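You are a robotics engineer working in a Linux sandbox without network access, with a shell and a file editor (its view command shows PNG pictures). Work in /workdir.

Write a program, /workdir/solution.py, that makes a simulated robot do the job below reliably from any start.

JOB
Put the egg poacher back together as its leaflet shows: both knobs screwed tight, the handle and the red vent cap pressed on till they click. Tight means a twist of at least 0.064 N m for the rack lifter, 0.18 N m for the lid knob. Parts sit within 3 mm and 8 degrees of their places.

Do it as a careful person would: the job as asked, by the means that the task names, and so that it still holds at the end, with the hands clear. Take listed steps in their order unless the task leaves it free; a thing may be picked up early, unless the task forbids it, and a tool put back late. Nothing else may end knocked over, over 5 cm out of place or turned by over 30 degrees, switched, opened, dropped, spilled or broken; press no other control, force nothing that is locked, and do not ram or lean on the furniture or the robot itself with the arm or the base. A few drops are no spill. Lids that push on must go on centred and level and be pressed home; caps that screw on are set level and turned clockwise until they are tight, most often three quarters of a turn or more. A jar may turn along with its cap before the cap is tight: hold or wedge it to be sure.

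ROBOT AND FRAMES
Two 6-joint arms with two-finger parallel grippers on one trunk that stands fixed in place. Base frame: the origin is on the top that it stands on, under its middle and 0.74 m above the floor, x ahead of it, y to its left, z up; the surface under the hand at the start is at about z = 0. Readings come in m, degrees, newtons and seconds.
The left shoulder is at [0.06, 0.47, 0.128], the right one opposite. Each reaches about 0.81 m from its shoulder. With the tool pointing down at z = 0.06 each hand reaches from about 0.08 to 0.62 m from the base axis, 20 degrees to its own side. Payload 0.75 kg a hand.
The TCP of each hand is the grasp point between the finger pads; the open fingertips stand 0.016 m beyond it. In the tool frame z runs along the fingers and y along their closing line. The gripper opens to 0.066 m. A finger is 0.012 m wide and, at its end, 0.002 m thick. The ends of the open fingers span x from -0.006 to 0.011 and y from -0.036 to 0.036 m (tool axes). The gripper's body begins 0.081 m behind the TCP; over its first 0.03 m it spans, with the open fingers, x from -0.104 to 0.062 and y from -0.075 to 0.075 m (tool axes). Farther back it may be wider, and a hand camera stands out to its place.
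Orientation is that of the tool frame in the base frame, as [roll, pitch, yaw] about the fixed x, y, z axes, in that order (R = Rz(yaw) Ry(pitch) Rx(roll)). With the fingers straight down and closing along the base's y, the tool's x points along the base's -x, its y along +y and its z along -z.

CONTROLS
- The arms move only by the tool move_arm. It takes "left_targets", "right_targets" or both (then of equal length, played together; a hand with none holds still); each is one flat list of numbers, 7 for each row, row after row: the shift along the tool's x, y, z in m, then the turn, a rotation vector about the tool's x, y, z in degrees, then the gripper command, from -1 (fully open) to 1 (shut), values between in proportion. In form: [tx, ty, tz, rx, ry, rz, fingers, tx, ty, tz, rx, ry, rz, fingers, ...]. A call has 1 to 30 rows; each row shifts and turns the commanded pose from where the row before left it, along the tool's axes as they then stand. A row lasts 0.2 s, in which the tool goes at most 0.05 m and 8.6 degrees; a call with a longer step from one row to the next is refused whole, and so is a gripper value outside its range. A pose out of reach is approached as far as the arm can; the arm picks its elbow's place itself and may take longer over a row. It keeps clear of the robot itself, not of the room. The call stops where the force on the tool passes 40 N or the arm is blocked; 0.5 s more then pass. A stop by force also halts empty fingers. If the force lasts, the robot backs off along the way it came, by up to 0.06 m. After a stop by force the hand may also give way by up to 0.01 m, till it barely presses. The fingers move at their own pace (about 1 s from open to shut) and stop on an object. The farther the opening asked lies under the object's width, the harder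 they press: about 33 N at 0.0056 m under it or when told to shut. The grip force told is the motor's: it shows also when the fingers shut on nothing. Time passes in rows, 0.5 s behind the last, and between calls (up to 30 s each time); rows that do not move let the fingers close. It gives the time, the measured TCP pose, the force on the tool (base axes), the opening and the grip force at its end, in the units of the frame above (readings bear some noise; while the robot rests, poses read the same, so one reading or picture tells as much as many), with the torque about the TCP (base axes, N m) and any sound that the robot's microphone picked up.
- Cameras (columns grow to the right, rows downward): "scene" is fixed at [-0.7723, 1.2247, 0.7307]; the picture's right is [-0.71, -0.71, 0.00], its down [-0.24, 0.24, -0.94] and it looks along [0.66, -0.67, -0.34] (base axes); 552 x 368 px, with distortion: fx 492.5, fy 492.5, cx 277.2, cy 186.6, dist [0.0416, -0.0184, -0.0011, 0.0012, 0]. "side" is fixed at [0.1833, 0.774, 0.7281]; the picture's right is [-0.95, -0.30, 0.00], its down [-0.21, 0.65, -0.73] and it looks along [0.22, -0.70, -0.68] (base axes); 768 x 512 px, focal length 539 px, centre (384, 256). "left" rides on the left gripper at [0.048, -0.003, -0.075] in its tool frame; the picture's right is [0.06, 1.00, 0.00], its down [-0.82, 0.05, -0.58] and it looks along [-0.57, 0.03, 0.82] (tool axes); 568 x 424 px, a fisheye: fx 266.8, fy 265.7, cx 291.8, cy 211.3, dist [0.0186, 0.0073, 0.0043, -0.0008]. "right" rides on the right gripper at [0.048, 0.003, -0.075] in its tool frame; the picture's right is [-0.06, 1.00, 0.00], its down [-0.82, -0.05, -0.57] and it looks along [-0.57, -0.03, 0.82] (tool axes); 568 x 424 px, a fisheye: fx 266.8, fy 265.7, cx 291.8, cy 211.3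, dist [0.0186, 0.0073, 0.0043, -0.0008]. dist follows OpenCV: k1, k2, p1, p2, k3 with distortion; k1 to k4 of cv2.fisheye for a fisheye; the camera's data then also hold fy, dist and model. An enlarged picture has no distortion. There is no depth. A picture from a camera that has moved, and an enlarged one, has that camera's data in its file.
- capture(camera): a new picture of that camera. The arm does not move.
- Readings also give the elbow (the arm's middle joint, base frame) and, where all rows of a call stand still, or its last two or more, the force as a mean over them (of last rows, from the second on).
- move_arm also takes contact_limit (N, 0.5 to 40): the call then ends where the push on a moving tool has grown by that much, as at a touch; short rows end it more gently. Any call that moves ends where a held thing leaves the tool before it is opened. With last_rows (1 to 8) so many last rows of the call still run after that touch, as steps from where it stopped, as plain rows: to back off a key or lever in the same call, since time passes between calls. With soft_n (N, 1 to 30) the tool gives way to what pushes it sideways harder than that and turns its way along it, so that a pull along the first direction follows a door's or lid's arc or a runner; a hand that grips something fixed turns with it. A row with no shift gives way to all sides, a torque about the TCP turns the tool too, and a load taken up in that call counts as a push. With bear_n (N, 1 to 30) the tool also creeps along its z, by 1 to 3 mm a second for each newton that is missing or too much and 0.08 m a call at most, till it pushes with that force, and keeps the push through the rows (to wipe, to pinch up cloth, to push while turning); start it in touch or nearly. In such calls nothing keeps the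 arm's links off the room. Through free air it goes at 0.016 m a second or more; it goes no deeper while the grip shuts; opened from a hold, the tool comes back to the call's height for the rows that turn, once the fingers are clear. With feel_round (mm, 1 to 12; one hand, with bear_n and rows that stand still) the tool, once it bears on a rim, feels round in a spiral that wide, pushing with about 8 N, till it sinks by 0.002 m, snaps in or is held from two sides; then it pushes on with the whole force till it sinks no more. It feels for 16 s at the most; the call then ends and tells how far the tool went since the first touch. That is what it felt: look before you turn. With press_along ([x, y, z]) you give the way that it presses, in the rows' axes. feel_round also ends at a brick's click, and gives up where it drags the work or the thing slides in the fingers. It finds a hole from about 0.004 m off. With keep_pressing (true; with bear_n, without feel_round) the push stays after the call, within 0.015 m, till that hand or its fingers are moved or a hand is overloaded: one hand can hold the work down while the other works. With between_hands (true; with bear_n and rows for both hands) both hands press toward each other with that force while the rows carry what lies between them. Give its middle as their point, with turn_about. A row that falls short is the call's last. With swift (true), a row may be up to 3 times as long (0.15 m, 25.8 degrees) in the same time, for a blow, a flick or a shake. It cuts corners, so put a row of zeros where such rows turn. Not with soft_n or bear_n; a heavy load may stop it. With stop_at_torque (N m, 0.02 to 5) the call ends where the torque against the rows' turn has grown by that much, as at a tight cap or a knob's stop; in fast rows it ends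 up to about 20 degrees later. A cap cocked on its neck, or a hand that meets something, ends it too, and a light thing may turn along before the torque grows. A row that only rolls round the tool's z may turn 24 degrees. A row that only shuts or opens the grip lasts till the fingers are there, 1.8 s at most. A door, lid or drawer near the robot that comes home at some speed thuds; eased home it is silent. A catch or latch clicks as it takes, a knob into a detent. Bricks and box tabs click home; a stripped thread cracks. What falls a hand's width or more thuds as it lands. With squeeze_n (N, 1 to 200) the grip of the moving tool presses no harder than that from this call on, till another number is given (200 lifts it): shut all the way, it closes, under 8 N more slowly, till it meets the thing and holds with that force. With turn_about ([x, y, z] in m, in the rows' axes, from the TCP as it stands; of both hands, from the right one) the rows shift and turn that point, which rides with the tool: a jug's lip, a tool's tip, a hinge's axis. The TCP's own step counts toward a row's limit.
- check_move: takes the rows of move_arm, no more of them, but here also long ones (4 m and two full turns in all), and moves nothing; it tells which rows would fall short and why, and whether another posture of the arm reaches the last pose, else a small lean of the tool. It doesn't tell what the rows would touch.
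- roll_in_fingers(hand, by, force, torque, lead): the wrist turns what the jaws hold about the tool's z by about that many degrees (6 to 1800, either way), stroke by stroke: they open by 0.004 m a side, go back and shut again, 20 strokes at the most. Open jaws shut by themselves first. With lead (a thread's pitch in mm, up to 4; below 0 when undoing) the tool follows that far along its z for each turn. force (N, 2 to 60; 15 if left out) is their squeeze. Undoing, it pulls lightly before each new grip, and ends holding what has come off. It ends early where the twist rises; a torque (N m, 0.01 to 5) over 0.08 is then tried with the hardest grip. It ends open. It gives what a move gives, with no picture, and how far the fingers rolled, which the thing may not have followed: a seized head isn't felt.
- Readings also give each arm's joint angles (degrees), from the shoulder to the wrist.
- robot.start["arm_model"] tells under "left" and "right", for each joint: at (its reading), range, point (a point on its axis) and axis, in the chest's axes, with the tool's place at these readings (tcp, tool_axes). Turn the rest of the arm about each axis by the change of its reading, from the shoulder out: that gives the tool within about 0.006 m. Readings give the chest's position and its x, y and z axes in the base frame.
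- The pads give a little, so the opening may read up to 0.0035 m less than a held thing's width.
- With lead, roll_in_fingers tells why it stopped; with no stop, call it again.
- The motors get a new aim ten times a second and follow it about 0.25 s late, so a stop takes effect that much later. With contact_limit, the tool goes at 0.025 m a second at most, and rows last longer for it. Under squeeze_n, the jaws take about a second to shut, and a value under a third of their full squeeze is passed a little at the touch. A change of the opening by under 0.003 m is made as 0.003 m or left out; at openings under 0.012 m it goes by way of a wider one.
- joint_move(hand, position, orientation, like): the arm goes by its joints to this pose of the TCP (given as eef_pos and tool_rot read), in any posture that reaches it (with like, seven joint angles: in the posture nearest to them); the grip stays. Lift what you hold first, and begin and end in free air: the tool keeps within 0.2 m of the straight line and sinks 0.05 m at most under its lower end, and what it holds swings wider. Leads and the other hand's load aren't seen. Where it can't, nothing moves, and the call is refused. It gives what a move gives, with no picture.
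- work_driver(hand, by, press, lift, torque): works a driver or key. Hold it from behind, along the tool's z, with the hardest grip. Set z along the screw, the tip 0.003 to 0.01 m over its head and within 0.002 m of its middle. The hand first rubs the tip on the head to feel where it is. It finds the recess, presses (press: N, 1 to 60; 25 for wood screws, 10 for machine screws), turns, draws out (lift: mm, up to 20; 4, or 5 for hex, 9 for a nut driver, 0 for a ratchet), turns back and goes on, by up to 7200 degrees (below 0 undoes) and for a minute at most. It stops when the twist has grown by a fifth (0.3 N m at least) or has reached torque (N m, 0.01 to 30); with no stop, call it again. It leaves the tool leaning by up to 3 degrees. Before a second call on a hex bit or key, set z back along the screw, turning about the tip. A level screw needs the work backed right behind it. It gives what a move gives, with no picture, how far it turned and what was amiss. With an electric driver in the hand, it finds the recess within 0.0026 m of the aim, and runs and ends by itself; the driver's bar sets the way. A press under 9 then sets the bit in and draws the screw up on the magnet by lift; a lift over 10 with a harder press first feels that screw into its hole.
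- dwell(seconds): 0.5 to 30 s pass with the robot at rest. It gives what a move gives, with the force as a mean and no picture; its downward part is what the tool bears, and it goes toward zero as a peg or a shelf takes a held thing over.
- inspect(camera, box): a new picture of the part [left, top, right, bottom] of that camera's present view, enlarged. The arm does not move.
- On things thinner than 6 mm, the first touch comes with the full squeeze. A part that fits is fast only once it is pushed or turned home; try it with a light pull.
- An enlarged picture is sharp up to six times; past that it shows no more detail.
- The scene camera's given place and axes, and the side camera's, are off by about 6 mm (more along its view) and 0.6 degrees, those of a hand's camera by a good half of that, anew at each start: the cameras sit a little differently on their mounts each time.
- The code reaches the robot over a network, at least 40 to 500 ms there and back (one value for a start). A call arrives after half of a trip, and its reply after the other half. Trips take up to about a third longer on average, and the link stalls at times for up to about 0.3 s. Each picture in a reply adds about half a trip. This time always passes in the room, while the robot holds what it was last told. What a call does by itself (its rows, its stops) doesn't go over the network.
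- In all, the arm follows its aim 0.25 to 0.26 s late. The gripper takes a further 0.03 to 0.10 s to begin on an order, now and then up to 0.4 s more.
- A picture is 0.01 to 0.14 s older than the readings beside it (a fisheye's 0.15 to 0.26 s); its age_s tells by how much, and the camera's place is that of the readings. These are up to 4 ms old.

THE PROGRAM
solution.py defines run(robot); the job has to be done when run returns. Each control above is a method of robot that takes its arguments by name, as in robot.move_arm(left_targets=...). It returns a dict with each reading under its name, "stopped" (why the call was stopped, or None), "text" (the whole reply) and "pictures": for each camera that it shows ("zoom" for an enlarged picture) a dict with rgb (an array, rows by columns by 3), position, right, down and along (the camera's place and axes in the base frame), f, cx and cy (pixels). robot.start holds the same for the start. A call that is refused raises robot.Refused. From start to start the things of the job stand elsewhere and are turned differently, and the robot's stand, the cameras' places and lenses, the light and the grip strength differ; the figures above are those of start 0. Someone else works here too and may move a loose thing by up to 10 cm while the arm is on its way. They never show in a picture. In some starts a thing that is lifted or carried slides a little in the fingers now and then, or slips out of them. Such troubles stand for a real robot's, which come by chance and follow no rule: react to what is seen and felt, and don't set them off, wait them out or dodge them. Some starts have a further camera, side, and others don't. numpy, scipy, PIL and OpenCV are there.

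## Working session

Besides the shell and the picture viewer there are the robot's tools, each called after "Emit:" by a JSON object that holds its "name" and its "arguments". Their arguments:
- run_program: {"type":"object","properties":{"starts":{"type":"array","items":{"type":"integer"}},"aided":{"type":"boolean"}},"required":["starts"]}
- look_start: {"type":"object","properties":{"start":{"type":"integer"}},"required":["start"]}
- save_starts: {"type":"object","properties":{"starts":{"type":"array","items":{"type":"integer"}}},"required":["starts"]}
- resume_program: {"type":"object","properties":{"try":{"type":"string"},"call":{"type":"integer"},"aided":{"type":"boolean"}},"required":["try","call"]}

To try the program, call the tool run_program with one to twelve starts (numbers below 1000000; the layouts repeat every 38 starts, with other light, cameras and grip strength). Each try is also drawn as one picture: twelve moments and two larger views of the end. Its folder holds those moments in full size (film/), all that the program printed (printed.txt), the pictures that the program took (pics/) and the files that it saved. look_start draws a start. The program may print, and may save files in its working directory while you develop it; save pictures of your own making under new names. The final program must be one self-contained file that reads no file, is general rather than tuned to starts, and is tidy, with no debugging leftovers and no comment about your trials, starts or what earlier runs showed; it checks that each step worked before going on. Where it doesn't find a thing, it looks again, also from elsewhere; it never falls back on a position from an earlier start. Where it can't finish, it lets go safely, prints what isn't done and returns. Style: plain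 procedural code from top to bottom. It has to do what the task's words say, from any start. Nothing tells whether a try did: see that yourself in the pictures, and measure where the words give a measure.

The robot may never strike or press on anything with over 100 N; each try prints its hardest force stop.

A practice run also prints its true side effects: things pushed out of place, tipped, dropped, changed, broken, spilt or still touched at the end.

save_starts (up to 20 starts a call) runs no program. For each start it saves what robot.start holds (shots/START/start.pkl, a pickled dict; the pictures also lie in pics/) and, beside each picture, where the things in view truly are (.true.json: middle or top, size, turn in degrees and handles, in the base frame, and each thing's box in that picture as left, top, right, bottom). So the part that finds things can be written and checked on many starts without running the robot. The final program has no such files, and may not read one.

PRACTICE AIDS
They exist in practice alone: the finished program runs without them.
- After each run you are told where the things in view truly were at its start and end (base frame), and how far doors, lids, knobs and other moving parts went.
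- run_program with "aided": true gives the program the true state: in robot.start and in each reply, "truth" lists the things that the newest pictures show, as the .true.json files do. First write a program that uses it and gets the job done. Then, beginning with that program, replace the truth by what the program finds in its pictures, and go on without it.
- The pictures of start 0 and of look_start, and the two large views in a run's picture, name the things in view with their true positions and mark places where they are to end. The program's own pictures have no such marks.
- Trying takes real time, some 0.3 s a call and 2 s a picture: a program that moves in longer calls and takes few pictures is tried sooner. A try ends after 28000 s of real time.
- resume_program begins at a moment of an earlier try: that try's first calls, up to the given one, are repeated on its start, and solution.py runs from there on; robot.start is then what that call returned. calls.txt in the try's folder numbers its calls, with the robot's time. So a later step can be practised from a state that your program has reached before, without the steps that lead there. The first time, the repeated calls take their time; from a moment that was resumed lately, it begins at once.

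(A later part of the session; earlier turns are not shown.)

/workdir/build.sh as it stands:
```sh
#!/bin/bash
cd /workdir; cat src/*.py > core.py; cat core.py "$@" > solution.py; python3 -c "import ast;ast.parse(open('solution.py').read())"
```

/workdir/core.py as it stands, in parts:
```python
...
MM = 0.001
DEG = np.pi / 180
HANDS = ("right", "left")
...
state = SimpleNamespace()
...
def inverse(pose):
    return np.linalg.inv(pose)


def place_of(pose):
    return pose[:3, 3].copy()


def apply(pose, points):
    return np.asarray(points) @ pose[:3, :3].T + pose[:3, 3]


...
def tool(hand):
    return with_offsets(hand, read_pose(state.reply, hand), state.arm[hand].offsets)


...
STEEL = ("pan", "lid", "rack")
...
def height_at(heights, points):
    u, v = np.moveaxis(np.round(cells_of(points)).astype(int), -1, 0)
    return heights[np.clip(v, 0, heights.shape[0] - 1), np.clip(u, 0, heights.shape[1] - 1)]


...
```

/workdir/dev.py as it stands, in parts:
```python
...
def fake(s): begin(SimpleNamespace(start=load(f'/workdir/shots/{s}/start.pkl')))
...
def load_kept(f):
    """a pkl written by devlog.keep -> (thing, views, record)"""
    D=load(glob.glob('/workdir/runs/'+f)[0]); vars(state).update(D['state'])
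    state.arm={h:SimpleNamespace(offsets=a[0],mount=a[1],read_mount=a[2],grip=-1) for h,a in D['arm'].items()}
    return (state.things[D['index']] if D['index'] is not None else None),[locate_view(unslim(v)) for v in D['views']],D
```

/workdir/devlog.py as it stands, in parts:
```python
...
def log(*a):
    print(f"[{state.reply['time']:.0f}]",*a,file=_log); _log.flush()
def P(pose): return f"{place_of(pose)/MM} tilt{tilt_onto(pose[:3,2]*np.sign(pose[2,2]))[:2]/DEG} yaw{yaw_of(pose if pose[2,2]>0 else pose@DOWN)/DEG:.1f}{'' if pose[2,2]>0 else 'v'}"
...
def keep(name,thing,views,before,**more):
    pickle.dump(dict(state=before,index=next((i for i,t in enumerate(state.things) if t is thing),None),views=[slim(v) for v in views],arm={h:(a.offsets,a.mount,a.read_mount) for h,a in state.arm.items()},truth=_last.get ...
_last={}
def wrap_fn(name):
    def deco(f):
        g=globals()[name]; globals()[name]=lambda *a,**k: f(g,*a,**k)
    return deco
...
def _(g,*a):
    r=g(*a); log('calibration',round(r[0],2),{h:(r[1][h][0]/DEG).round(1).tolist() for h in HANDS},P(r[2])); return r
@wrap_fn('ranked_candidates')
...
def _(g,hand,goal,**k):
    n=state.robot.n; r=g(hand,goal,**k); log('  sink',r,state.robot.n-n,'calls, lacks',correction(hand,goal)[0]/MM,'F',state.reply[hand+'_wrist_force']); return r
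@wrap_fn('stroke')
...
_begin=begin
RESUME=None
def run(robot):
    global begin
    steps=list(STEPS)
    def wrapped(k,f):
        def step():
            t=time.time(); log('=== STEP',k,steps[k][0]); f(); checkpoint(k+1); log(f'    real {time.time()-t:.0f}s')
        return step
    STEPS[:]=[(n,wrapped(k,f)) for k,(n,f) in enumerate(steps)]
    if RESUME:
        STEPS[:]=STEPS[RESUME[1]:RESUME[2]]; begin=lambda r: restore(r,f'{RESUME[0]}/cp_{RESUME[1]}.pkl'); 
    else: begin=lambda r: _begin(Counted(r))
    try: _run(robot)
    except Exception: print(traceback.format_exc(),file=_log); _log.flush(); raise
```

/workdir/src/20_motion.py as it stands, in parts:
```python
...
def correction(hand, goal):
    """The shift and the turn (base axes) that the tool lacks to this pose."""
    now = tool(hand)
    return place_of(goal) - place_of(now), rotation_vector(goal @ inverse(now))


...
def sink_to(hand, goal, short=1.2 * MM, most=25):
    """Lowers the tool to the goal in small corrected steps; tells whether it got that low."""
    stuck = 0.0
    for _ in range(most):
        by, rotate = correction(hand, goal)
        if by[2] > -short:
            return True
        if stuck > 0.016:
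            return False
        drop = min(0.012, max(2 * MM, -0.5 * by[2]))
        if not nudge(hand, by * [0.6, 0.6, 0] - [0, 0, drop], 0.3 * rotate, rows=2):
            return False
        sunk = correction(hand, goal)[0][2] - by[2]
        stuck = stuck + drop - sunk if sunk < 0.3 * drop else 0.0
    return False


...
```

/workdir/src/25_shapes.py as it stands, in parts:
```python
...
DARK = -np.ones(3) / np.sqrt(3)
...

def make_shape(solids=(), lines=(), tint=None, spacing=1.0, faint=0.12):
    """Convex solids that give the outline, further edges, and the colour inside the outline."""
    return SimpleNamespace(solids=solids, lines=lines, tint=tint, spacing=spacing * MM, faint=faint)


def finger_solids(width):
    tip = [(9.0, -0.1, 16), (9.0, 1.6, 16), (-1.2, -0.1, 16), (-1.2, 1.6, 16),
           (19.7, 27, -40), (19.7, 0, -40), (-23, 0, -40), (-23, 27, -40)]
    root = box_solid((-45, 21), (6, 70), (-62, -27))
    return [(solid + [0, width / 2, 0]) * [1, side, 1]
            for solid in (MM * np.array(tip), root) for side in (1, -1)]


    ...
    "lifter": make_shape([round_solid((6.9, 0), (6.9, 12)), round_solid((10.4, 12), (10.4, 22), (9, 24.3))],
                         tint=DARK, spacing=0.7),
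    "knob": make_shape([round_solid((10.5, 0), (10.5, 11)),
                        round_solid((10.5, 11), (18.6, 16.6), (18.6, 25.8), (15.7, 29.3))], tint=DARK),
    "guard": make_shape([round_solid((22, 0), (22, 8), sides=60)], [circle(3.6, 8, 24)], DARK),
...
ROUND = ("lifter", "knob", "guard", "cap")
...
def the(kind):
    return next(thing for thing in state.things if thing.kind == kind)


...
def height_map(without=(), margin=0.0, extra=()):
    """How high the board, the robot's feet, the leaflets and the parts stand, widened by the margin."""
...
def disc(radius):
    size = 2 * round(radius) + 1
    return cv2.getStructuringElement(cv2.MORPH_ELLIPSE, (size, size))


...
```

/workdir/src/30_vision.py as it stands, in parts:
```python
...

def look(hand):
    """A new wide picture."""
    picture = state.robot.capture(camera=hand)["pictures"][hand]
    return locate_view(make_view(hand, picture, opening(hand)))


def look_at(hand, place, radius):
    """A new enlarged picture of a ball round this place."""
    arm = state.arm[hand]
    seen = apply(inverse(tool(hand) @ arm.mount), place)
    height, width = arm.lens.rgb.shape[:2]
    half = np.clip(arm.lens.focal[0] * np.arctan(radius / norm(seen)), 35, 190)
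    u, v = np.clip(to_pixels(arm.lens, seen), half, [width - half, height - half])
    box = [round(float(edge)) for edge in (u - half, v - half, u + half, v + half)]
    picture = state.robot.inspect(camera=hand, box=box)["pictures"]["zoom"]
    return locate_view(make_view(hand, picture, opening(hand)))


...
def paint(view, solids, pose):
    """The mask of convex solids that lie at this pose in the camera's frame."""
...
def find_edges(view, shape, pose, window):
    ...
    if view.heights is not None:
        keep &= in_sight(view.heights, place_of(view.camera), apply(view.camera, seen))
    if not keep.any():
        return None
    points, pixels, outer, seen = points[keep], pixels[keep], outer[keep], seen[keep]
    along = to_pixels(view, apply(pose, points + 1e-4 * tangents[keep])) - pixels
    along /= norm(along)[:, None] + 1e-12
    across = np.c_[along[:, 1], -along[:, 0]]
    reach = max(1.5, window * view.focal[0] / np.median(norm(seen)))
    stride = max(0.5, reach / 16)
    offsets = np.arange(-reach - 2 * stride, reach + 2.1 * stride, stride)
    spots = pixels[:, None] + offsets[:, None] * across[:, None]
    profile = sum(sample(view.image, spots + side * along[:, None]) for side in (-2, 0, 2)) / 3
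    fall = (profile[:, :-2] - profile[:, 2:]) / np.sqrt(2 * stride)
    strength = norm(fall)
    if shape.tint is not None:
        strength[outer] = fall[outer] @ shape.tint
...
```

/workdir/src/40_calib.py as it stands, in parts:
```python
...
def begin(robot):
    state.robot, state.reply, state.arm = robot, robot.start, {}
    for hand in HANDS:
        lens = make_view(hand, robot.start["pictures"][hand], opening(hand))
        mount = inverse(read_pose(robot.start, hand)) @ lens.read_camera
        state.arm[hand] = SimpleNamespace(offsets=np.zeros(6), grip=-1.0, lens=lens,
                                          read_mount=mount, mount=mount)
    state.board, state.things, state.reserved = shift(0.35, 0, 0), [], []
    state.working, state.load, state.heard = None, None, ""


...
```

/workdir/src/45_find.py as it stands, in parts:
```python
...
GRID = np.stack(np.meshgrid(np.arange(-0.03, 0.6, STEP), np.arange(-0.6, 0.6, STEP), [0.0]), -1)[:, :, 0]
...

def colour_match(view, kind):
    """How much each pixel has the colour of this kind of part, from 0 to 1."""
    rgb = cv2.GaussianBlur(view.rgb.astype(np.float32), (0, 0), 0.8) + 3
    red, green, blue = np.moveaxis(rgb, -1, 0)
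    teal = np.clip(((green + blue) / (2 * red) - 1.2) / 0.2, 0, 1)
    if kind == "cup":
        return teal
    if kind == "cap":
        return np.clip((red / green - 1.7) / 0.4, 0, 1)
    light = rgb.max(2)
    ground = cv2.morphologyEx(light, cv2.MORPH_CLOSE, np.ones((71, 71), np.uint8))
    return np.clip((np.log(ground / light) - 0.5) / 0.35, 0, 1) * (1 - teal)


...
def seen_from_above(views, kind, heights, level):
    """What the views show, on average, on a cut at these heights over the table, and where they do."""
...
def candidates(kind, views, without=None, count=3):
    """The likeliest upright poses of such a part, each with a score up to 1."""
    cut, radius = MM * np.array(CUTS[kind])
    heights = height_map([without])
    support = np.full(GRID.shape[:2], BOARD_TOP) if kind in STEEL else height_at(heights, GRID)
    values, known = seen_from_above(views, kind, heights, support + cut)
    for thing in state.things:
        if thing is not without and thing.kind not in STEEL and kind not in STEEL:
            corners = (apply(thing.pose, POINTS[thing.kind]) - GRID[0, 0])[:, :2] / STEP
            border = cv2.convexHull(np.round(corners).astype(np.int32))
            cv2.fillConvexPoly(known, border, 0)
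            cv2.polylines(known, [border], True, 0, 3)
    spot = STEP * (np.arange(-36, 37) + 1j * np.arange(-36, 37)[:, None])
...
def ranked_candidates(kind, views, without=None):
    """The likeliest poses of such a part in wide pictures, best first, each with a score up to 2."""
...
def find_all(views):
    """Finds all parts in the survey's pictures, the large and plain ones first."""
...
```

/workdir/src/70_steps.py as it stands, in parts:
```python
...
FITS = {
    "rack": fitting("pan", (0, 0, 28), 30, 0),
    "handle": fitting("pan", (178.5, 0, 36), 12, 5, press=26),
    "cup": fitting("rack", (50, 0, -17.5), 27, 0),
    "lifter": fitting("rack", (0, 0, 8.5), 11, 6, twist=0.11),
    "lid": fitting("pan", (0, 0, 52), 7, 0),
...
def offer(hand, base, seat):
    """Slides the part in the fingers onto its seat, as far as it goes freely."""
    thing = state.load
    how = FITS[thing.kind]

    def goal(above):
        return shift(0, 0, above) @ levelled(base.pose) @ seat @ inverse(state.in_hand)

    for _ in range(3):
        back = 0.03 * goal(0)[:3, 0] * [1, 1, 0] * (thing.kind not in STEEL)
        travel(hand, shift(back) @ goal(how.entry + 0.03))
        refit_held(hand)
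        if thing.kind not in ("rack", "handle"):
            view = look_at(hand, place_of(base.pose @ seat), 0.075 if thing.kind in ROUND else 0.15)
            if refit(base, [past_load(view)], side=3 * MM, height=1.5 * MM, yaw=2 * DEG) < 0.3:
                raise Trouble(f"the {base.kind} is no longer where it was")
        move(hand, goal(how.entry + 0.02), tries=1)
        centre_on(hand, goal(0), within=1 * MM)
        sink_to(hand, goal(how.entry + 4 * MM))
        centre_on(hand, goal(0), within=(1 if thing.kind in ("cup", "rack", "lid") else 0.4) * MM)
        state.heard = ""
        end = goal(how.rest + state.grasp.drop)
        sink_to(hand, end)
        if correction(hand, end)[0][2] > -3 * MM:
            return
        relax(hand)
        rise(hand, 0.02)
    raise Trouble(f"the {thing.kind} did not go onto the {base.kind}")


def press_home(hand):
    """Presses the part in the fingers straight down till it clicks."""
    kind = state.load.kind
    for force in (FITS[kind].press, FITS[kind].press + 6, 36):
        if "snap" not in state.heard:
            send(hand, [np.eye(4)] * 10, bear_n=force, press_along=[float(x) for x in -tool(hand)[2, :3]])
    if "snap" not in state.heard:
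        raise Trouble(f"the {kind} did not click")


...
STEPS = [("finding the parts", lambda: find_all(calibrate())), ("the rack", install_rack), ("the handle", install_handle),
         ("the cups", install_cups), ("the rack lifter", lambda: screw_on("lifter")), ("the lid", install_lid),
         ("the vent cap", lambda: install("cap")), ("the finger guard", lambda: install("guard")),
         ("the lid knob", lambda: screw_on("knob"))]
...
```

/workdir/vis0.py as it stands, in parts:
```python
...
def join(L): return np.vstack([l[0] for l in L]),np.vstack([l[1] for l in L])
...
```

```bash
cd /workdir; python3 - <<'EOF'
import re
def sub(f,a,b,n=1):
    s=open(f).read(); assert s.count(a)>=1,(f,a); open(f,'w').write(s.replace(a,b) if n==0 else s.replace(a,b,n))
sub('src/30_vision.py','''def look(hand):
    """A new wide picture."""
''','''def settle():
    """A picture is older than the readings beside it, so the arm has to have stood for a while."""
    state.reply = state.robot.dwell(seconds=0.5)


def look(hand):
    """A new wide picture."""
    settle()
''')
sub('src/30_vision.py','''    arm = state.arm[hand]
    seen = apply(inverse(tool(hand) @ arm.mount), place)''','''    settle()
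    arm = state.arm[hand]
    seen = apply(inverse(tool(hand) @ arm.mount), place)''')
sub('src/30_vision.py','reach = max(1.5, window * view.focal[0]','reach = max(1.5, max(window, shape.rough) * view.focal[0]')
sub('src/25_shapes.py','spacing=1.0, faint=0.12):','spacing=1.0, faint=0.12, rough=0.0):')
sub('src/25_shapes.py','spacing=spacing * MM, faint=faint)','spacing=spacing * MM, faint=faint, rough=rough * MM)')
sub('src/25_shapes.py','tint=DARK, spacing=0.7),','tint=DARK, spacing=0.7, rough=0.9),')
sub('src/25_shapes.py','(15.7, 29.3))], tint=DARK),','(15.7, 29.3))], tint=DARK, rough=1.5),')
sub('src/45_find.py','''    ground = cv2.morphologyEx(light, cv2.MORPH_CLOSE, np.ones((71, 71), np.uint8))
    return np.clip((np.log(ground / light) - 0.5) / 0.35, 0, 1) * (1 - teal)
''','''    size = round(0.27 * view.focal[0])
    ground = cv2.morphologyEx(light, cv2.MORPH_CLOSE, np.ones((size, size), np.uint8))
    grey = np.clip((1.1 - greenness(rgb) / state.arm[view.hand].cast) / 0.05, 0, 1)
    return np.clip((np.log(ground / light) - 0.4) / 0.35, 0, 1) * (1 - teal) * grey
''')
sub('src/45_find.py','''def colour_match(''','''def greenness(rgb):
    return rgb[..., 1] / np.sqrt(rgb[..., 0] * rgb[..., 2])


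def colour_match(''')
sub('src/45_find.py','heights = height_map([without])\n    support','heights = height_map([without], margin=4 * MM)\n    support')
sub('src/40_calib.py','''        state.arm[hand] = SimpleNamespace(offsets=np.zeros(6), grip=-1.0, lens=lens,
                                          read_mount=mount, mount=mount)''','''        fingers = cv2.erode(paint(lens, finger_solids(lens.width)[::2], inverse(mount)), disc(8))
        colours = cv2.blur(lens.rgb, (5, 5))[(fingers > 0) & (lens.rgb.max(2) > 15)] + 3.0
        state.arm[hand] = SimpleNamespace(offsets=np.zeros(6), grip=-1.0, lens=lens, read_mount=mount,
                                          mount=mount, cast=np.median(greenness(colours)))''')
sub('src/70_steps.py','for force in (FITS[kind].press, FITS[kind].press + 6, 36):','for force in (FITS[kind].press, 30, 30):')
sub('src/70_steps.py','if thing.kind not in ("rack", "handle"):','if thing.kind != "rack":')
sub('src/70_steps.py','view = look_at(hand, place_of(base.pose @ seat), 0.075 if thing.kind in ROUND else 0.15)','view = look_at(hand, apply(goal(0), state.grasp.on_tool), 0.075 if thing.kind in ROUND else 0.15)')
sub('src/20_motion.py','        if stuck > 0.016:','        if stuck > 0.016 or state.reply[hand + "_wrist_force"][2] > 18:')
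sub('dev.py',"read_mount=a[2],grip=-1)","read_mount=a[2],grip=-1,cast=a[3] if len(a)>3 else 1.02)")
sub('devlog.py',"(a.offsets,a.mount,a.read_mount)","(a.offsets,a.mount,a.read_mount,a.cast)")
sub('devlog.py',"""    n=state.robot.n; r=g(hand,goal,**k); log('  sink',r,state.robot.n-n,'calls, lacks',correction(hand,goal)[0]/MM,'F',state.reply[hand+'_wrist_force']); return r""",
"""    _last['F']=[]; _last['goal']=goal; r=g(hand,goal,**k); log('  sink',r,correction(hand,goal)[0]/MM,' '.join(_last.pop('F'))); return r
@wrap_fn('nudge')
def _(g,hand,*a,**k):
    r=g(hand,*a,**k)
    if 'F' in _last: _last['F'].append(f"{-correction(hand,_last['goal'])[0][2]/MM:.0f}:{state.reply[hand+'_wrist_force'][2]:.0f}")
    return r""")
sub('devlog.py',"for h in HANDS},P(r[2]))","for h in HANDS},P(r[2]),'cast',[round(float(a.cast),2) for a in state.arm.values()])")
sub('devlog.py',"    if RESUME:","    if LAST: STEPS[:]=STEPS[:LAST]\n    if RESUME:")
sub('devlog.py',"RESUME=None","RESUME=LAST=None")
EOF
echo "LAST=2" > tmp/t.py; ./build.sh devlog.py tmp/t.py
cat > tmp/c6.py <<'EOF'
from dev import *
for s in (0,2,9,14,20,27,5,7,11): fake(s); print(s,[round(a.cast,3) for a in state.arm.values()])
for r in ('024_start0','024_start27'):
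    _,V,D=load_kept(r+'/000_survey.pkl'); find_all(V)
    for kind in ('handle','guard','knob','lifter'):
        t=the(kind); print(kind,[(round(float(s),2),(place_of(p)/MM).round()) for s,p in ranked_candidates(kind,V,t)])
EOF
./py tmp/c6.py
```

```text
0 [np.float64(1.053), np.float64(1.026)]
2 [np.float64(1.014), np.float64(1.021)]
9 [np.float64(1.04), np.float64(1.021)]
14 [np.float64(1.027), np.float64(1.016)]
20 [np.float64(1.045), np.float64(1.02)]
27 [np.float64(1.053), np.float64(1.035)]
5 [np.float64(1.061), np.float64(1.032)]
7 [np.float64(1.043), np.float64(1.014)]
11 [np.float64(1.061), np.float64(1.035)]
handle [(1.18, array([ 484., -258.,    9.])), (1.01, array([ 482., -238.,   10.])), (0.97, array([ 485., -281.,    9.]))]
guard [(1.56, array([ 80., 126.,   1.])), (0.62, array([ 86., 386.,  60.])), (0.6, array([  94., -397.,   59.]))]
knob [(1.06, array([ 427., -213.,   11.])), (0.72, array([  86., -495.,   59.])), (0.64, array([ 100., -393.,   60.]))]
lifter [(1.41, array([ 169., -164.,   10.])), (0.85, array([100., 399.,  60.])), (0.83, array([  87., -400.,   60.]))]
handle [(1.23, array([ 413., -245.,   12.])), (1.13, array([ 419., -197.,   12.])), (1.07, array([ 415., -222.,   12.]))]
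guard [(1.78, array([197., -81.,  11.])), (0.76, array([ 426., -168.,   11.])), (0.55, array([ 97., 387.,  60.]))]
knob [(1.53, array([ 478., -207.,   12.])), (0.78, array([117., 393.,  60.])), (0.76, array([ 413., -162.,   12.]))]
lifter [(1.61, array([ 257., -109.,   11.])), (1.11, array([ 421., -166.,   10.])), (0.8, array([  98., -401.,   60.]))]
```

```bash
cd /workdir; sed -i 's|grey = np.clip((1.1 - greenness(rgb) / state.arm\[view.hand\].cast) / 0.05, 0, 1)|grey = np.clip((1.08 - greenness(rgb) / state.arm[view.hand].cast) / 0.04, 0, 1)|' src/45_find.py; sed -i 's/else 1.02)/else 1.05)/' dev.py; ./build.sh devlog.py tmp/t.py; cat > tmp/c6.py <<'EOF'
from dev import *
ims=[]
for r in ('024_start0','024_start27'):
    _,V,D=load_kept(r+'/000_survey.pkl'); find_all(V)
    state.things=[t for t in state.things if t.kind in STEEL or t.kind in('cup','cap')]
    H=height_map(margin=4*MM); val,kn=seen_from_above(V,'handle',H,height_at(H,GRID)+.01)
    ims.append(cv2.resize(np.dstack([val,val,val+.5*(1-kn)]).clip(0,1).transpose(1,0,2),None,fx=3,fy=3,interpolation=0)*255)
    ims.append(cv2.resize(np.dstack([colour_match(V[5],'handle')]*3)*255,(800,600))); ims.append(cv2.resize(V[5].rgb,(800,600)))
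    print([(round(float(s),2),(place_of(p)/MM).round()) for s,p in candidates('handle',V)])
cv2.imwrite('tmp/a.png',cv2.resize(np.vstack([np.hstack([cv2.resize(i.astype(np.uint8),(i.shape[1]*600//i.shape[0],600)) for i in ims[k:k+3]]) for k in (0,3)])[...,::-1],None,fx=.65,fy=.65))
EOF
./py tmp/c6.py
```

```text
[(0.48, array([ 486., -261.,   12.])), (0.42, array([ 483., -237.,   12.])), (0.39, array([ 486., -285.,   12.]))]
[(0.58, array([ 417., -219.,   12.])), (0.55, array([ 414., -243.,   12.])), (0.47, array([ 417., -195.,   12.]))]
```

View /workdir/tmp/a.png

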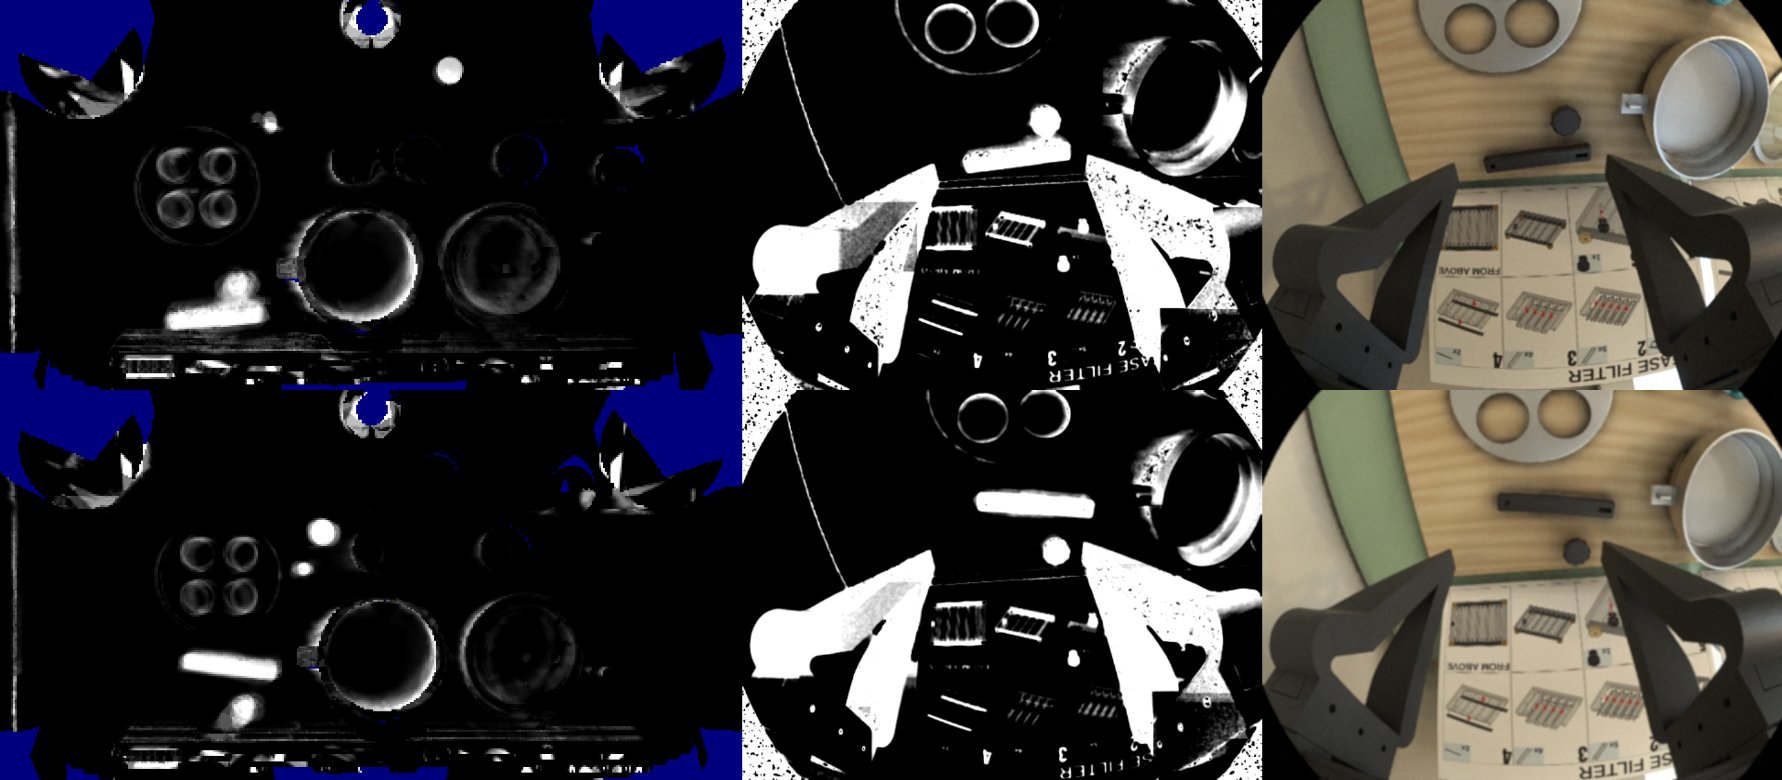

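```bash
cd /workdir; cat > sub.py <<'EOF'
def sub(f,a,b,n=1):
    f=f if '.' in f else __import__('glob').glob(f'/workdir/src/{f}*')[0]
    s=open(f).read(); assert s.count(a)>=1,(f,a); open(f,'w').write(s.replace(a,b) if n==0 else s.replace(a,b,n))
EOF
./py - <<'EOF'
from sub import sub
sub('45','np.log(ground / light) - 0.4)','np.log(ground / light) - 0.5)')
sub('45','ANY_YAW[:12] if kind == "handle"','np.arange(0, 180, 5) * DEG if kind == "handle"')
sub('45','np.max(scores, 0) * (support < 0.1), []','np.max(scores, 0) * (height_at(height_map(state.things), GRID) < 0.02), []')
EOF
./build.sh devlog.py tmp/t.py; cat > tmp/c6.py <<'EOF'
from dev import *
for r in ('024_start0','024_start27'):
    _,V,D=load_kept(r+'/000_survey.pkl'); find_all(V)
    for kind in ('handle','guard','knob','lifter'):
        t=the(kind); print(kind,[(round(float(s),2),(place_of(p)/MM).round()) for s,p in ranked_candidates(kind,V,t)])
EOF
./py tmp/c6.py
```

```text
handle [(1.24, array([ 483., -255.,    9.])), (1.05, array([ 481., -236.,   10.])), (1.01, array([ 484., -278.,   10.]))]
guard [(1.55, array([ 80., 126.,   1.])), (0.43, array([ 88., 380.,  61.])), (0.4, array([  97., -381.,   60.]))]
knob [(1.11, array([ 427., -213.,   11.])), (0.49, array([111., 392.,  61.])), (0.44, array([ 111., -388.,   60.]))]
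lifter [(1.42, array([ 169., -164.,   10.])), (0.74, array([ 457., -216.,   13.])), (0.62, array([403.,  68.,  13.]))]
handle [(1.57, array([ 416., -230.,   12.])), (1.27, array([ 418., -210.,   12.])), (1.24, array([ 412., -254.,   12.]))]
guard [(1.76, array([197., -81.,  11.])), (0.42, array([103., 388.,  60.])), (0.3, array([  95., -383.,   60.]))]
knob [(1.53, array([ 478., -207.,   12.])), (0.75, array([117., 393.,  60.])), (0.52, array([ 102., -362.,   -0.]))]
lifter [(1.61, array([ 257., -109.,   11.])), (0.6, array([  70., -362.,    0.])), (0.57, array([117., 395.,  59.]))]
```

Emit:
{"name": "run_program", "arguments": {"starts": [0,2,9,14,21,22], "aided": true}}

```text
start 0: the program ran to its end; ended at 161 s after 106 calls; force stops 0; side effects: none; picture: runs/025_start0/film.png
truly, at the start (base frame, m): poacher pan middle [0.405, -0.031, 0.041], turned -89.0 degrees; poacher rack middle [0.278, -0.282, 0.022], turned -89.0 degrees; poaching cup middle [0.252, 0.402, 0.034], turned -97.0 degrees; poaching cup middle [0.231, 0.238, 0.034], turned -145.0 degrees; poaching cup middle [0.234, 0.079, 0.034], turned -64.0 degrees; poaching cup middle [0.235, -0.023, 0.034], turned -99.0 degrees; poacher lid middle [0.407, 0.22, 0.032], turned -89.0 degrees; finger guard middle [0.086, 0.125, 0.004], turned -68.0 degrees; rack lifter middle [0.178, -0.159, 0.024], turned -138.0 degrees; lid knob middle [0.432, -0.211, 0.027], turned -14.0 degrees; vent cap middle [0.363, 0.37, 0.02], turned 9.0 degrees; poacher handle middle [0.489, -0.248, 0.021], turned -85.0 degrees; poacher board middle [0.35, -0.016, 0.006], turned -89.0 degrees; egg poacher leaflet middle [0.644, 0.235, 0.133], turned -90.0 degrees; grease filter leaflet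 middle [0.644, -0.205, 0.133], turned -90.0 degrees
truly, at the end (base frame, m): poacher pan middle [0.405, -0.031, 0.041], turned -89.0 degrees; poacher rack middle [0.404, -0.017, 0.05], turned -90.0 degrees; poaching cup middle [0.252, 0.402, 0.034], turned -97.0 degrees; poaching cup middle [0.231, 0.238, 0.034], turned -145.0 degrees; poaching cup middle [0.234, 0.079, 0.034], turned -64.0 degrees; poaching cup middle [0.235, -0.023, 0.034], turned -99.0 degrees; poacher lid middle [0.407, 0.22, 0.032], turned -89.0 degrees; finger guard middle [0.086, 0.125, 0.004], turned -68.0 degrees; rack lifter middle [0.178, -0.159, 0.024], turned -138.0 degrees; lid knob middle [0.432, -0.211, 0.027], turned -14.0 degrees; vent cap middle [0.363, 0.37, 0.02], turned 9.0 degrees; poacher handle middle [0.489, -0.248, 0.021], turned -85.0 degrees; egg poacher leaflet middle [0.644, 0.235, 0.133], turned -90.0 degrees; grease filter leaflet middle [0.644, -0.205, 0.133], turned -90.0 degrees; poacher board middle [0.35, -0.016, 0.006], turned -89.0 degrees
The egg poacher is put together.

start 2: the program ran to its end; ended at 682 s after 444 calls; force stops 0; side effects: none; picture: runs/025_start2/film.png
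truly, at the start (base frame, m): poacher pan middle [0.405, -0.001, 0.041], turned -90.0 degrees; poacher rack middle [0.267, -0.318, 0.022], turned 136.0 degrees; poaching cup middle [0.155, 0.343, 0.027], turned -72.0 degrees; poaching cup middle [0.235, 0.213, 0.034], turned -125.0 degrees; poaching cup middle [0.122, -0.068, 0.022], turned 152.0 degrees; poaching cup middle [0.131, 0.087, 0.022], turned 1.0 degrees; poacher lid middle [0.41, 0.25, 0.032], turned -90.0 degrees; finger guard middle [0.205, -0.08, 0.016], turned -90.0 degrees; rack lifter middle [0.256, -0.131, 0.024], turned -180.0 degrees; lid knob middle [0.49, -0.13, 0.027], turned -90.0 degrees; vent cap middle [0.342, 0.414, 0.02], turned -139.0 degrees; poacher handle middle [0.48, -0.261, 0.021], turned -90.0 degrees; poacher board middle [0.35, 0.015, 0.006], turned -90.0 degrees; grease filter leaflet middle [0.644, -0.205, 0.133], turned -90.0 degrees; egg poacher leaflet middle [0.644, 0.235, 0.133], turned -90.0 degrees
truly, at the end (base frame, m): poacher pan middle [0.405, -0.005, 0.041], turned -90.0 degrees; poacher rack middle [0.364, -0.232, 0.022], turned 65.0 degrees; poaching cup middle [0.154, 0.343, 0.027], turned -73.0 degrees; poaching cup middle [0.235, 0.213, 0.034], turned -125.0 degrees; poaching cup middle [0.122, -0.068, 0.022], turned 152.0 degrees; poaching cup middle [0.131, 0.087, 0.022], turned 1.0 degrees; poacher lid middle [0.41, 0.25, 0.032], turned -90.0 degrees; finger guard middle [0.205, -0.08, 0.016], turned -90.0 degrees; rack lifter middle [0.256, -0.131, 0.024], turned -180.0 degrees; lid knob middle [0.49, -0.13, 0.027], turned -90.0 degrees; vent cap middle [0.342, 0.414, 0.02], turned -139.0 degrees; poacher handle middle [0.48, -0.26, 0.021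], turned -90.0 degrees; egg poacher leaflet middle [0.644, 0.235, 0.133], turned -90.0 degrees; grease filter leaflet middle [0.644, -0.205, 0.133], turned -90.0 degrees; poacher board middle [0.35, 0.015, 0.006], turned -90.0 degrees
fitting the rack: the rack does not lie in the fingers as it should
fitting the rack: the rack did not go onto the pan
fitting the rack: the rack does not lie in the fingers as it should
fitting the rack: the rack does not lie in the fingers as it should
fitting the rack: the fingers did not close on the rack
Stopped: fitting the rack could not be done. Not done: the rack.

start 9: the program ran to its end; ended at 164 s after 110 calls; force stops 0; side effects: none; picture: runs/025_start9/film.png
truly, at the start (base frame, m): poacher pan middle [0.405, -0.051, 0.041], turned -90.0 degrees; poacher rack middle [0.275, -0.3, 0.022], turned -90.0 degrees; poaching cup middle [0.207, 0.311, 0.034], turned -25.0 degrees; poaching cup middle [0.235, 0.163, 0.034], turned -125.0 degrees; poaching cup middle [0.129, -0.006, 0.022], turned -78.0 degrees; poaching cup middle [0.235, -0.041, 0.034], turned -100.0 degrees; poacher lid middle [0.41, 0.2, 0.032], turned -90.0 degrees; finger guard middle [0.205, -0.13, 0.016], turned -90.0 degrees; rack lifter middle [0.11, -0.179, 0.012], turned 179.0 degrees; lid knob middle [0.424, -0.27, 0.027], turned 125.0 degrees; vent cap middle [0.287, 0.356, 0.02], turned -125.0 degrees; poacher handle middle [0.48, -0.311, 0.021], turned -90.0 degrees; poacher board middle [0.35, -0.035, 0.006], turned -90.0 degrees; egg poacher leaflet middle [0.644, 0.185, 0.133], turned -90.0 degrees; grease filter leaflet middle [0.644, -0.255, 0.133], turned -90.0 degrees
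truly, at the end (base frame, m): poacher pan middle [0.405, -0.051, 0.041], turned -90.0 degrees; poacher rack middle [0.405, -0.038, 0.05], turned -90.0 degrees; poaching cup middle [0.207, 0.311, 0.034], turned -25.0 degrees; poaching cup middle [0.235, 0.163, 0.034], turned -125.0 degrees; poaching cup middle [0.129, -0.006, 0.022], turned -78.0 degrees; poaching cup middle [0.235, -0.041, 0.034], turned -100.0 degrees; poacher lid middle [0.41, 0.2, 0.032], turned -90.0 degrees; finger guard middle [0.205, -0.13, 0.016], turned -90.0 degrees; rack lifter middle [0.11, -0.179, 0.012], turned 179.0 degrees; lid knob middle [0.424, -0.27, 0.027], turned 125.0 degrees; vent cap middle [0.287, 0.356, 0.02], turned -125.0 degrees; poacher handle middle [0.48, -0.31, 0.021], turned -90.0 degrees; grease filter leaflet middle [0.644, -0.255, 0.133], turned -90.0 degrees; egg poacher leaflet middle [0.644, 0.185, 0.133], turned -90.0 degrees; poacher board middle [0.35, -0.035, 0.006], turned -90.0 degrees
The egg poacher is put together.

start 14: the program ran to its end; ended at 158 s after 113 calls; force stops 0; side effects: none; picture: runs/025_start14/film.png
truly, at the start (base frame, m): poacher pan middle [0.405, -0.001, 0.041], turned -90.0 degrees; poacher rack middle [0.275, -0.25, 0.022], turned -90.0 degrees; poaching cup middle [0.156, 0.319, 0.028], turned -65.0 degrees; poaching cup middle [0.235, 0.213, 0.034], turned -125.0 degrees; poaching cup middle [0.122, 0.087, 0.022], turned 65.0 degrees; poaching cup middle [0.235, 0.009, 0.034], turned -100.0 degrees; poacher lid middle [0.425, 0.336, 0.032], turned 179.0 degrees; finger guard middle [0.088, -0.043, 0.004], turned -65.0 degrees; rack lifter middle [0.199, -0.131, 0.024], turned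 -171.0 degrees; lid knob middle [0.41, -0.182, 0.027], turned 108.0 degrees; vent cap middle [0.282, 0.468, 0.008], turned -31.0 degrees; poacher handle middle [0.47, -0.339, 0.021], turned -74.0 degrees; poacher board middle [0.35, 0.015, 0.006], turned -90.0 degrees; grease filter leaflet middle [0.644, -0.205, 0.133], turned -90.0 degrees; egg poacher leaflet middle [0.644, 0.235, 0.133], turned -90.0 degrees
truly, at the end (base frame, m): poacher pan middle [0.405, -0.001, 0.041], turned -90.0 degrees; poacher rack middle [0.406, 0.014, 0.05], turned -91.0 degrees; poaching cup middle [0.156, 0.319, 0.028], turned -65.0 degrees; poaching cup middle [0.235, 0.213, 0.034], turned -125.0 degrees; poaching cup middle [0.122, 0.087, 0.022], turned 65.0 degrees; poaching cup middle [0.235, 0.009, 0.034], turned -100.0 degrees; poacher lid middle [0.425, 0.336, 0.032], turned 180.0 degrees; finger guard middle [0.088, -0.043, 0.004], turned -65.0 degrees; rack lifter middle [0.199, -0.131, 0.024], turned -171.0 degrees; lid knob middle [0.41, -0.182, 0.027], turned 108.0 degrees; vent cap middle [0.282, 0.468, 0.008], turned -31.0 degrees; poacher handle middle [0.47, -0.339, 0.021], turned -74.0 degrees; egg poacher leaflet middle [0.644, 0.235, 0.133], turned -90.0 degrees; grease filter leaflet middle [0.644, -0.205, 0.133], turned -90.0 degrees; poacher board middle [0.35, 0.015, 0.006], turned -90.0 degrees
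The egg poacher is put together.

start 21: the program ran to its end; ended at 155 s after 113 calls; force stops 0; side effects: none; picture: runs/025_start21/film.png
truly, at the start (base frame, m): poacher pan middle [0.405, -0.001, 0.041], turned -90.0 degrees; poacher rack middle [0.291, -0.322, 0.022], turned -179.0 degrees; poaching cup middle [0.209, 0.364, 0.034], turned 24.0 degrees; poaching cup middle [0.256, 0.268, 0.034], turned 9.0 degrees; poaching cup middle [0.235, 0.111, 0.034], turned -65.0 degrees; poaching cup middle [0.235, 0.009, 0.034], turned -100.0 degrees; poacher lid middle [0.414, 0.357, 0.032], turned 179.0 degrees; finger guard middle [0.075, 0.067, 0.004], turned 153.0 degrees; rack lifter middle [0.414, -0.302, 0.024], turned 76.0 degrees; lid knob middle [0.49, -0.13, 0.027], turned -90.0 degrees; vent cap middle [0.284, 0.409, 0.02], turned -176.0 degrees; poacher handle middle [0.48, -0.26, 0.021], turned -90.0 degrees; poacher board middle [0.35, 0.015, 0.006], turned -90.0 degrees; egg poacher leaflet middle [0.644, 0.235, 0.133], turned -90.0 degrees; grease filter leaflet middle [0.644, -0.205, 0.133], turned -90.0 degrees
truly, at the end (base frame, m): poacher pan middle [0.405, -0.001, 0.041], turned -90.0 degrees; poacher rack middle [0.404, 0.014, 0.05], turned -180.0 degrees; poaching cup middle [0.209, 0.364, 0.034], turned 24.0 degrees; poaching cup middle [0.256, 0.268, 0.034], turned 9.0 degrees; poaching cup middle [0.235, 0.111, 0.034], turned -65.0 degrees; poaching cup middle [0.235, 0.009, 0.034], turned -100.0 degrees; poacher lid middle [0.414, 0.357, 0.032], turned 179.0 degrees; finger guard middle [0.075, 0.067, 0.004], turned 153.0 degrees; rack lifter middle [0.414, -0.302, 0.024], turned 76.0 degrees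; lid knob middle [0.49, -0.13, 0.027], turned -90.0 degrees; vent cap middle [0.284, 0.409, 0.02], turned -176.0 degrees; poacher handle middle [0.48, -0.26, 0.021], turned -90.0 degrees; egg poacher leaflet middle [0.644, 0.235, 0.133], turned -90.0 degrees; grease filter leaflet middle [0.644, -0.205, 0.133], turned -90.0 degrees; poacher board middle [0.35, 0.015, 0.006], turned -90.0 degrees
The egg poacher is put together.

start 22: the program ran to its end; ended at 167 s after 113 calls; force stops 0; side effects: none; picture: runs/025_start22/film.png
truly, at the start (base frame, m): poacher pan middle [0.405, -0.001, 0.041], turned -90.0 degrees; poacher rack middle [0.277, -0.311, 0.022], turned 83.0 degrees; poaching cup middle [0.244, 0.443, 0.034], turned 83.0 degrees; poaching cup middle [0.156, 0.276, 0.028], turned -15.0 degrees; poaching cup middle [0.235, 0.111, 0.034], turned -65.0 degrees; poaching cup middle [0.235, 0.009, 0.034], turned -100.0 degrees; poacher lid middle [0.41, 0.25, 0.032], turned -90.0 degrees; finger guard middle [0.111, -0.018, 0.004], turned -106.0 degrees; rack lifter middle [0.437, -0.301, 0.024], turned 101.0 degrees; lid knob middle [0.49, -0.13, 0.027], turned -90.0 degrees; vent cap middle [0.369, 0.385, 0.02], turned 41.0 degrees; poacher handle middle [0.48, -0.261, 0.021], turned -90.0 degrees; poacher board middle [0.35, 0.015, 0.006], turned -90.0 degrees; egg poacher leaflet middle [0.644, 0.235, 0.133], turned -90.0 degrees; grease filter leaflet middle [0.644, -0.205, 0.133], turned -90.0 degrees
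truly, at the end (base frame, m): poacher pan middle [0.405, -0.001, 0.041], turned -90.0 degrees; poacher rack middle [0.407, 0.015, 0.05], turned -180.0 degrees; poaching cup middle [0.244, 0.443, 0.034], turned 83.0 degrees; poaching cup middle [0.156, 0.276, 0.028], turned -15.0 degrees; poaching cup middle [0.235, 0.111, 0.034], turned -65.0 degrees; poaching cup middle [0.235, 0.009, 0.034], turned -100.0 degrees; poacher lid middle [0.41, 0.25, 0.032], turned -90.0 degrees; finger guard middle [0.111, -0.018, 0.004], turned -106.0 degrees; rack lifter middle [0.437, -0.301, 0.024], turned 101.0 degrees; lid knob middle [0.49, -0.13, 0.027], turned -90.0 degrees; vent cap middle [0.369, 0.385, 0.02], turned 41.0 degrees; poacher handle middle [0.48, -0.26, 0.021], turned -90.0 degrees; egg poacher leaflet middle [0.644, 0.235, 0.133], turned -90.0 degrees; grease filter leaflet middle [0.644, -0.205, 0.133], turned -90.0 degrees; poacher board middle [0.35, 0.015, 0.006], turned -90.0 degrees
The egg poacher is put together.
```

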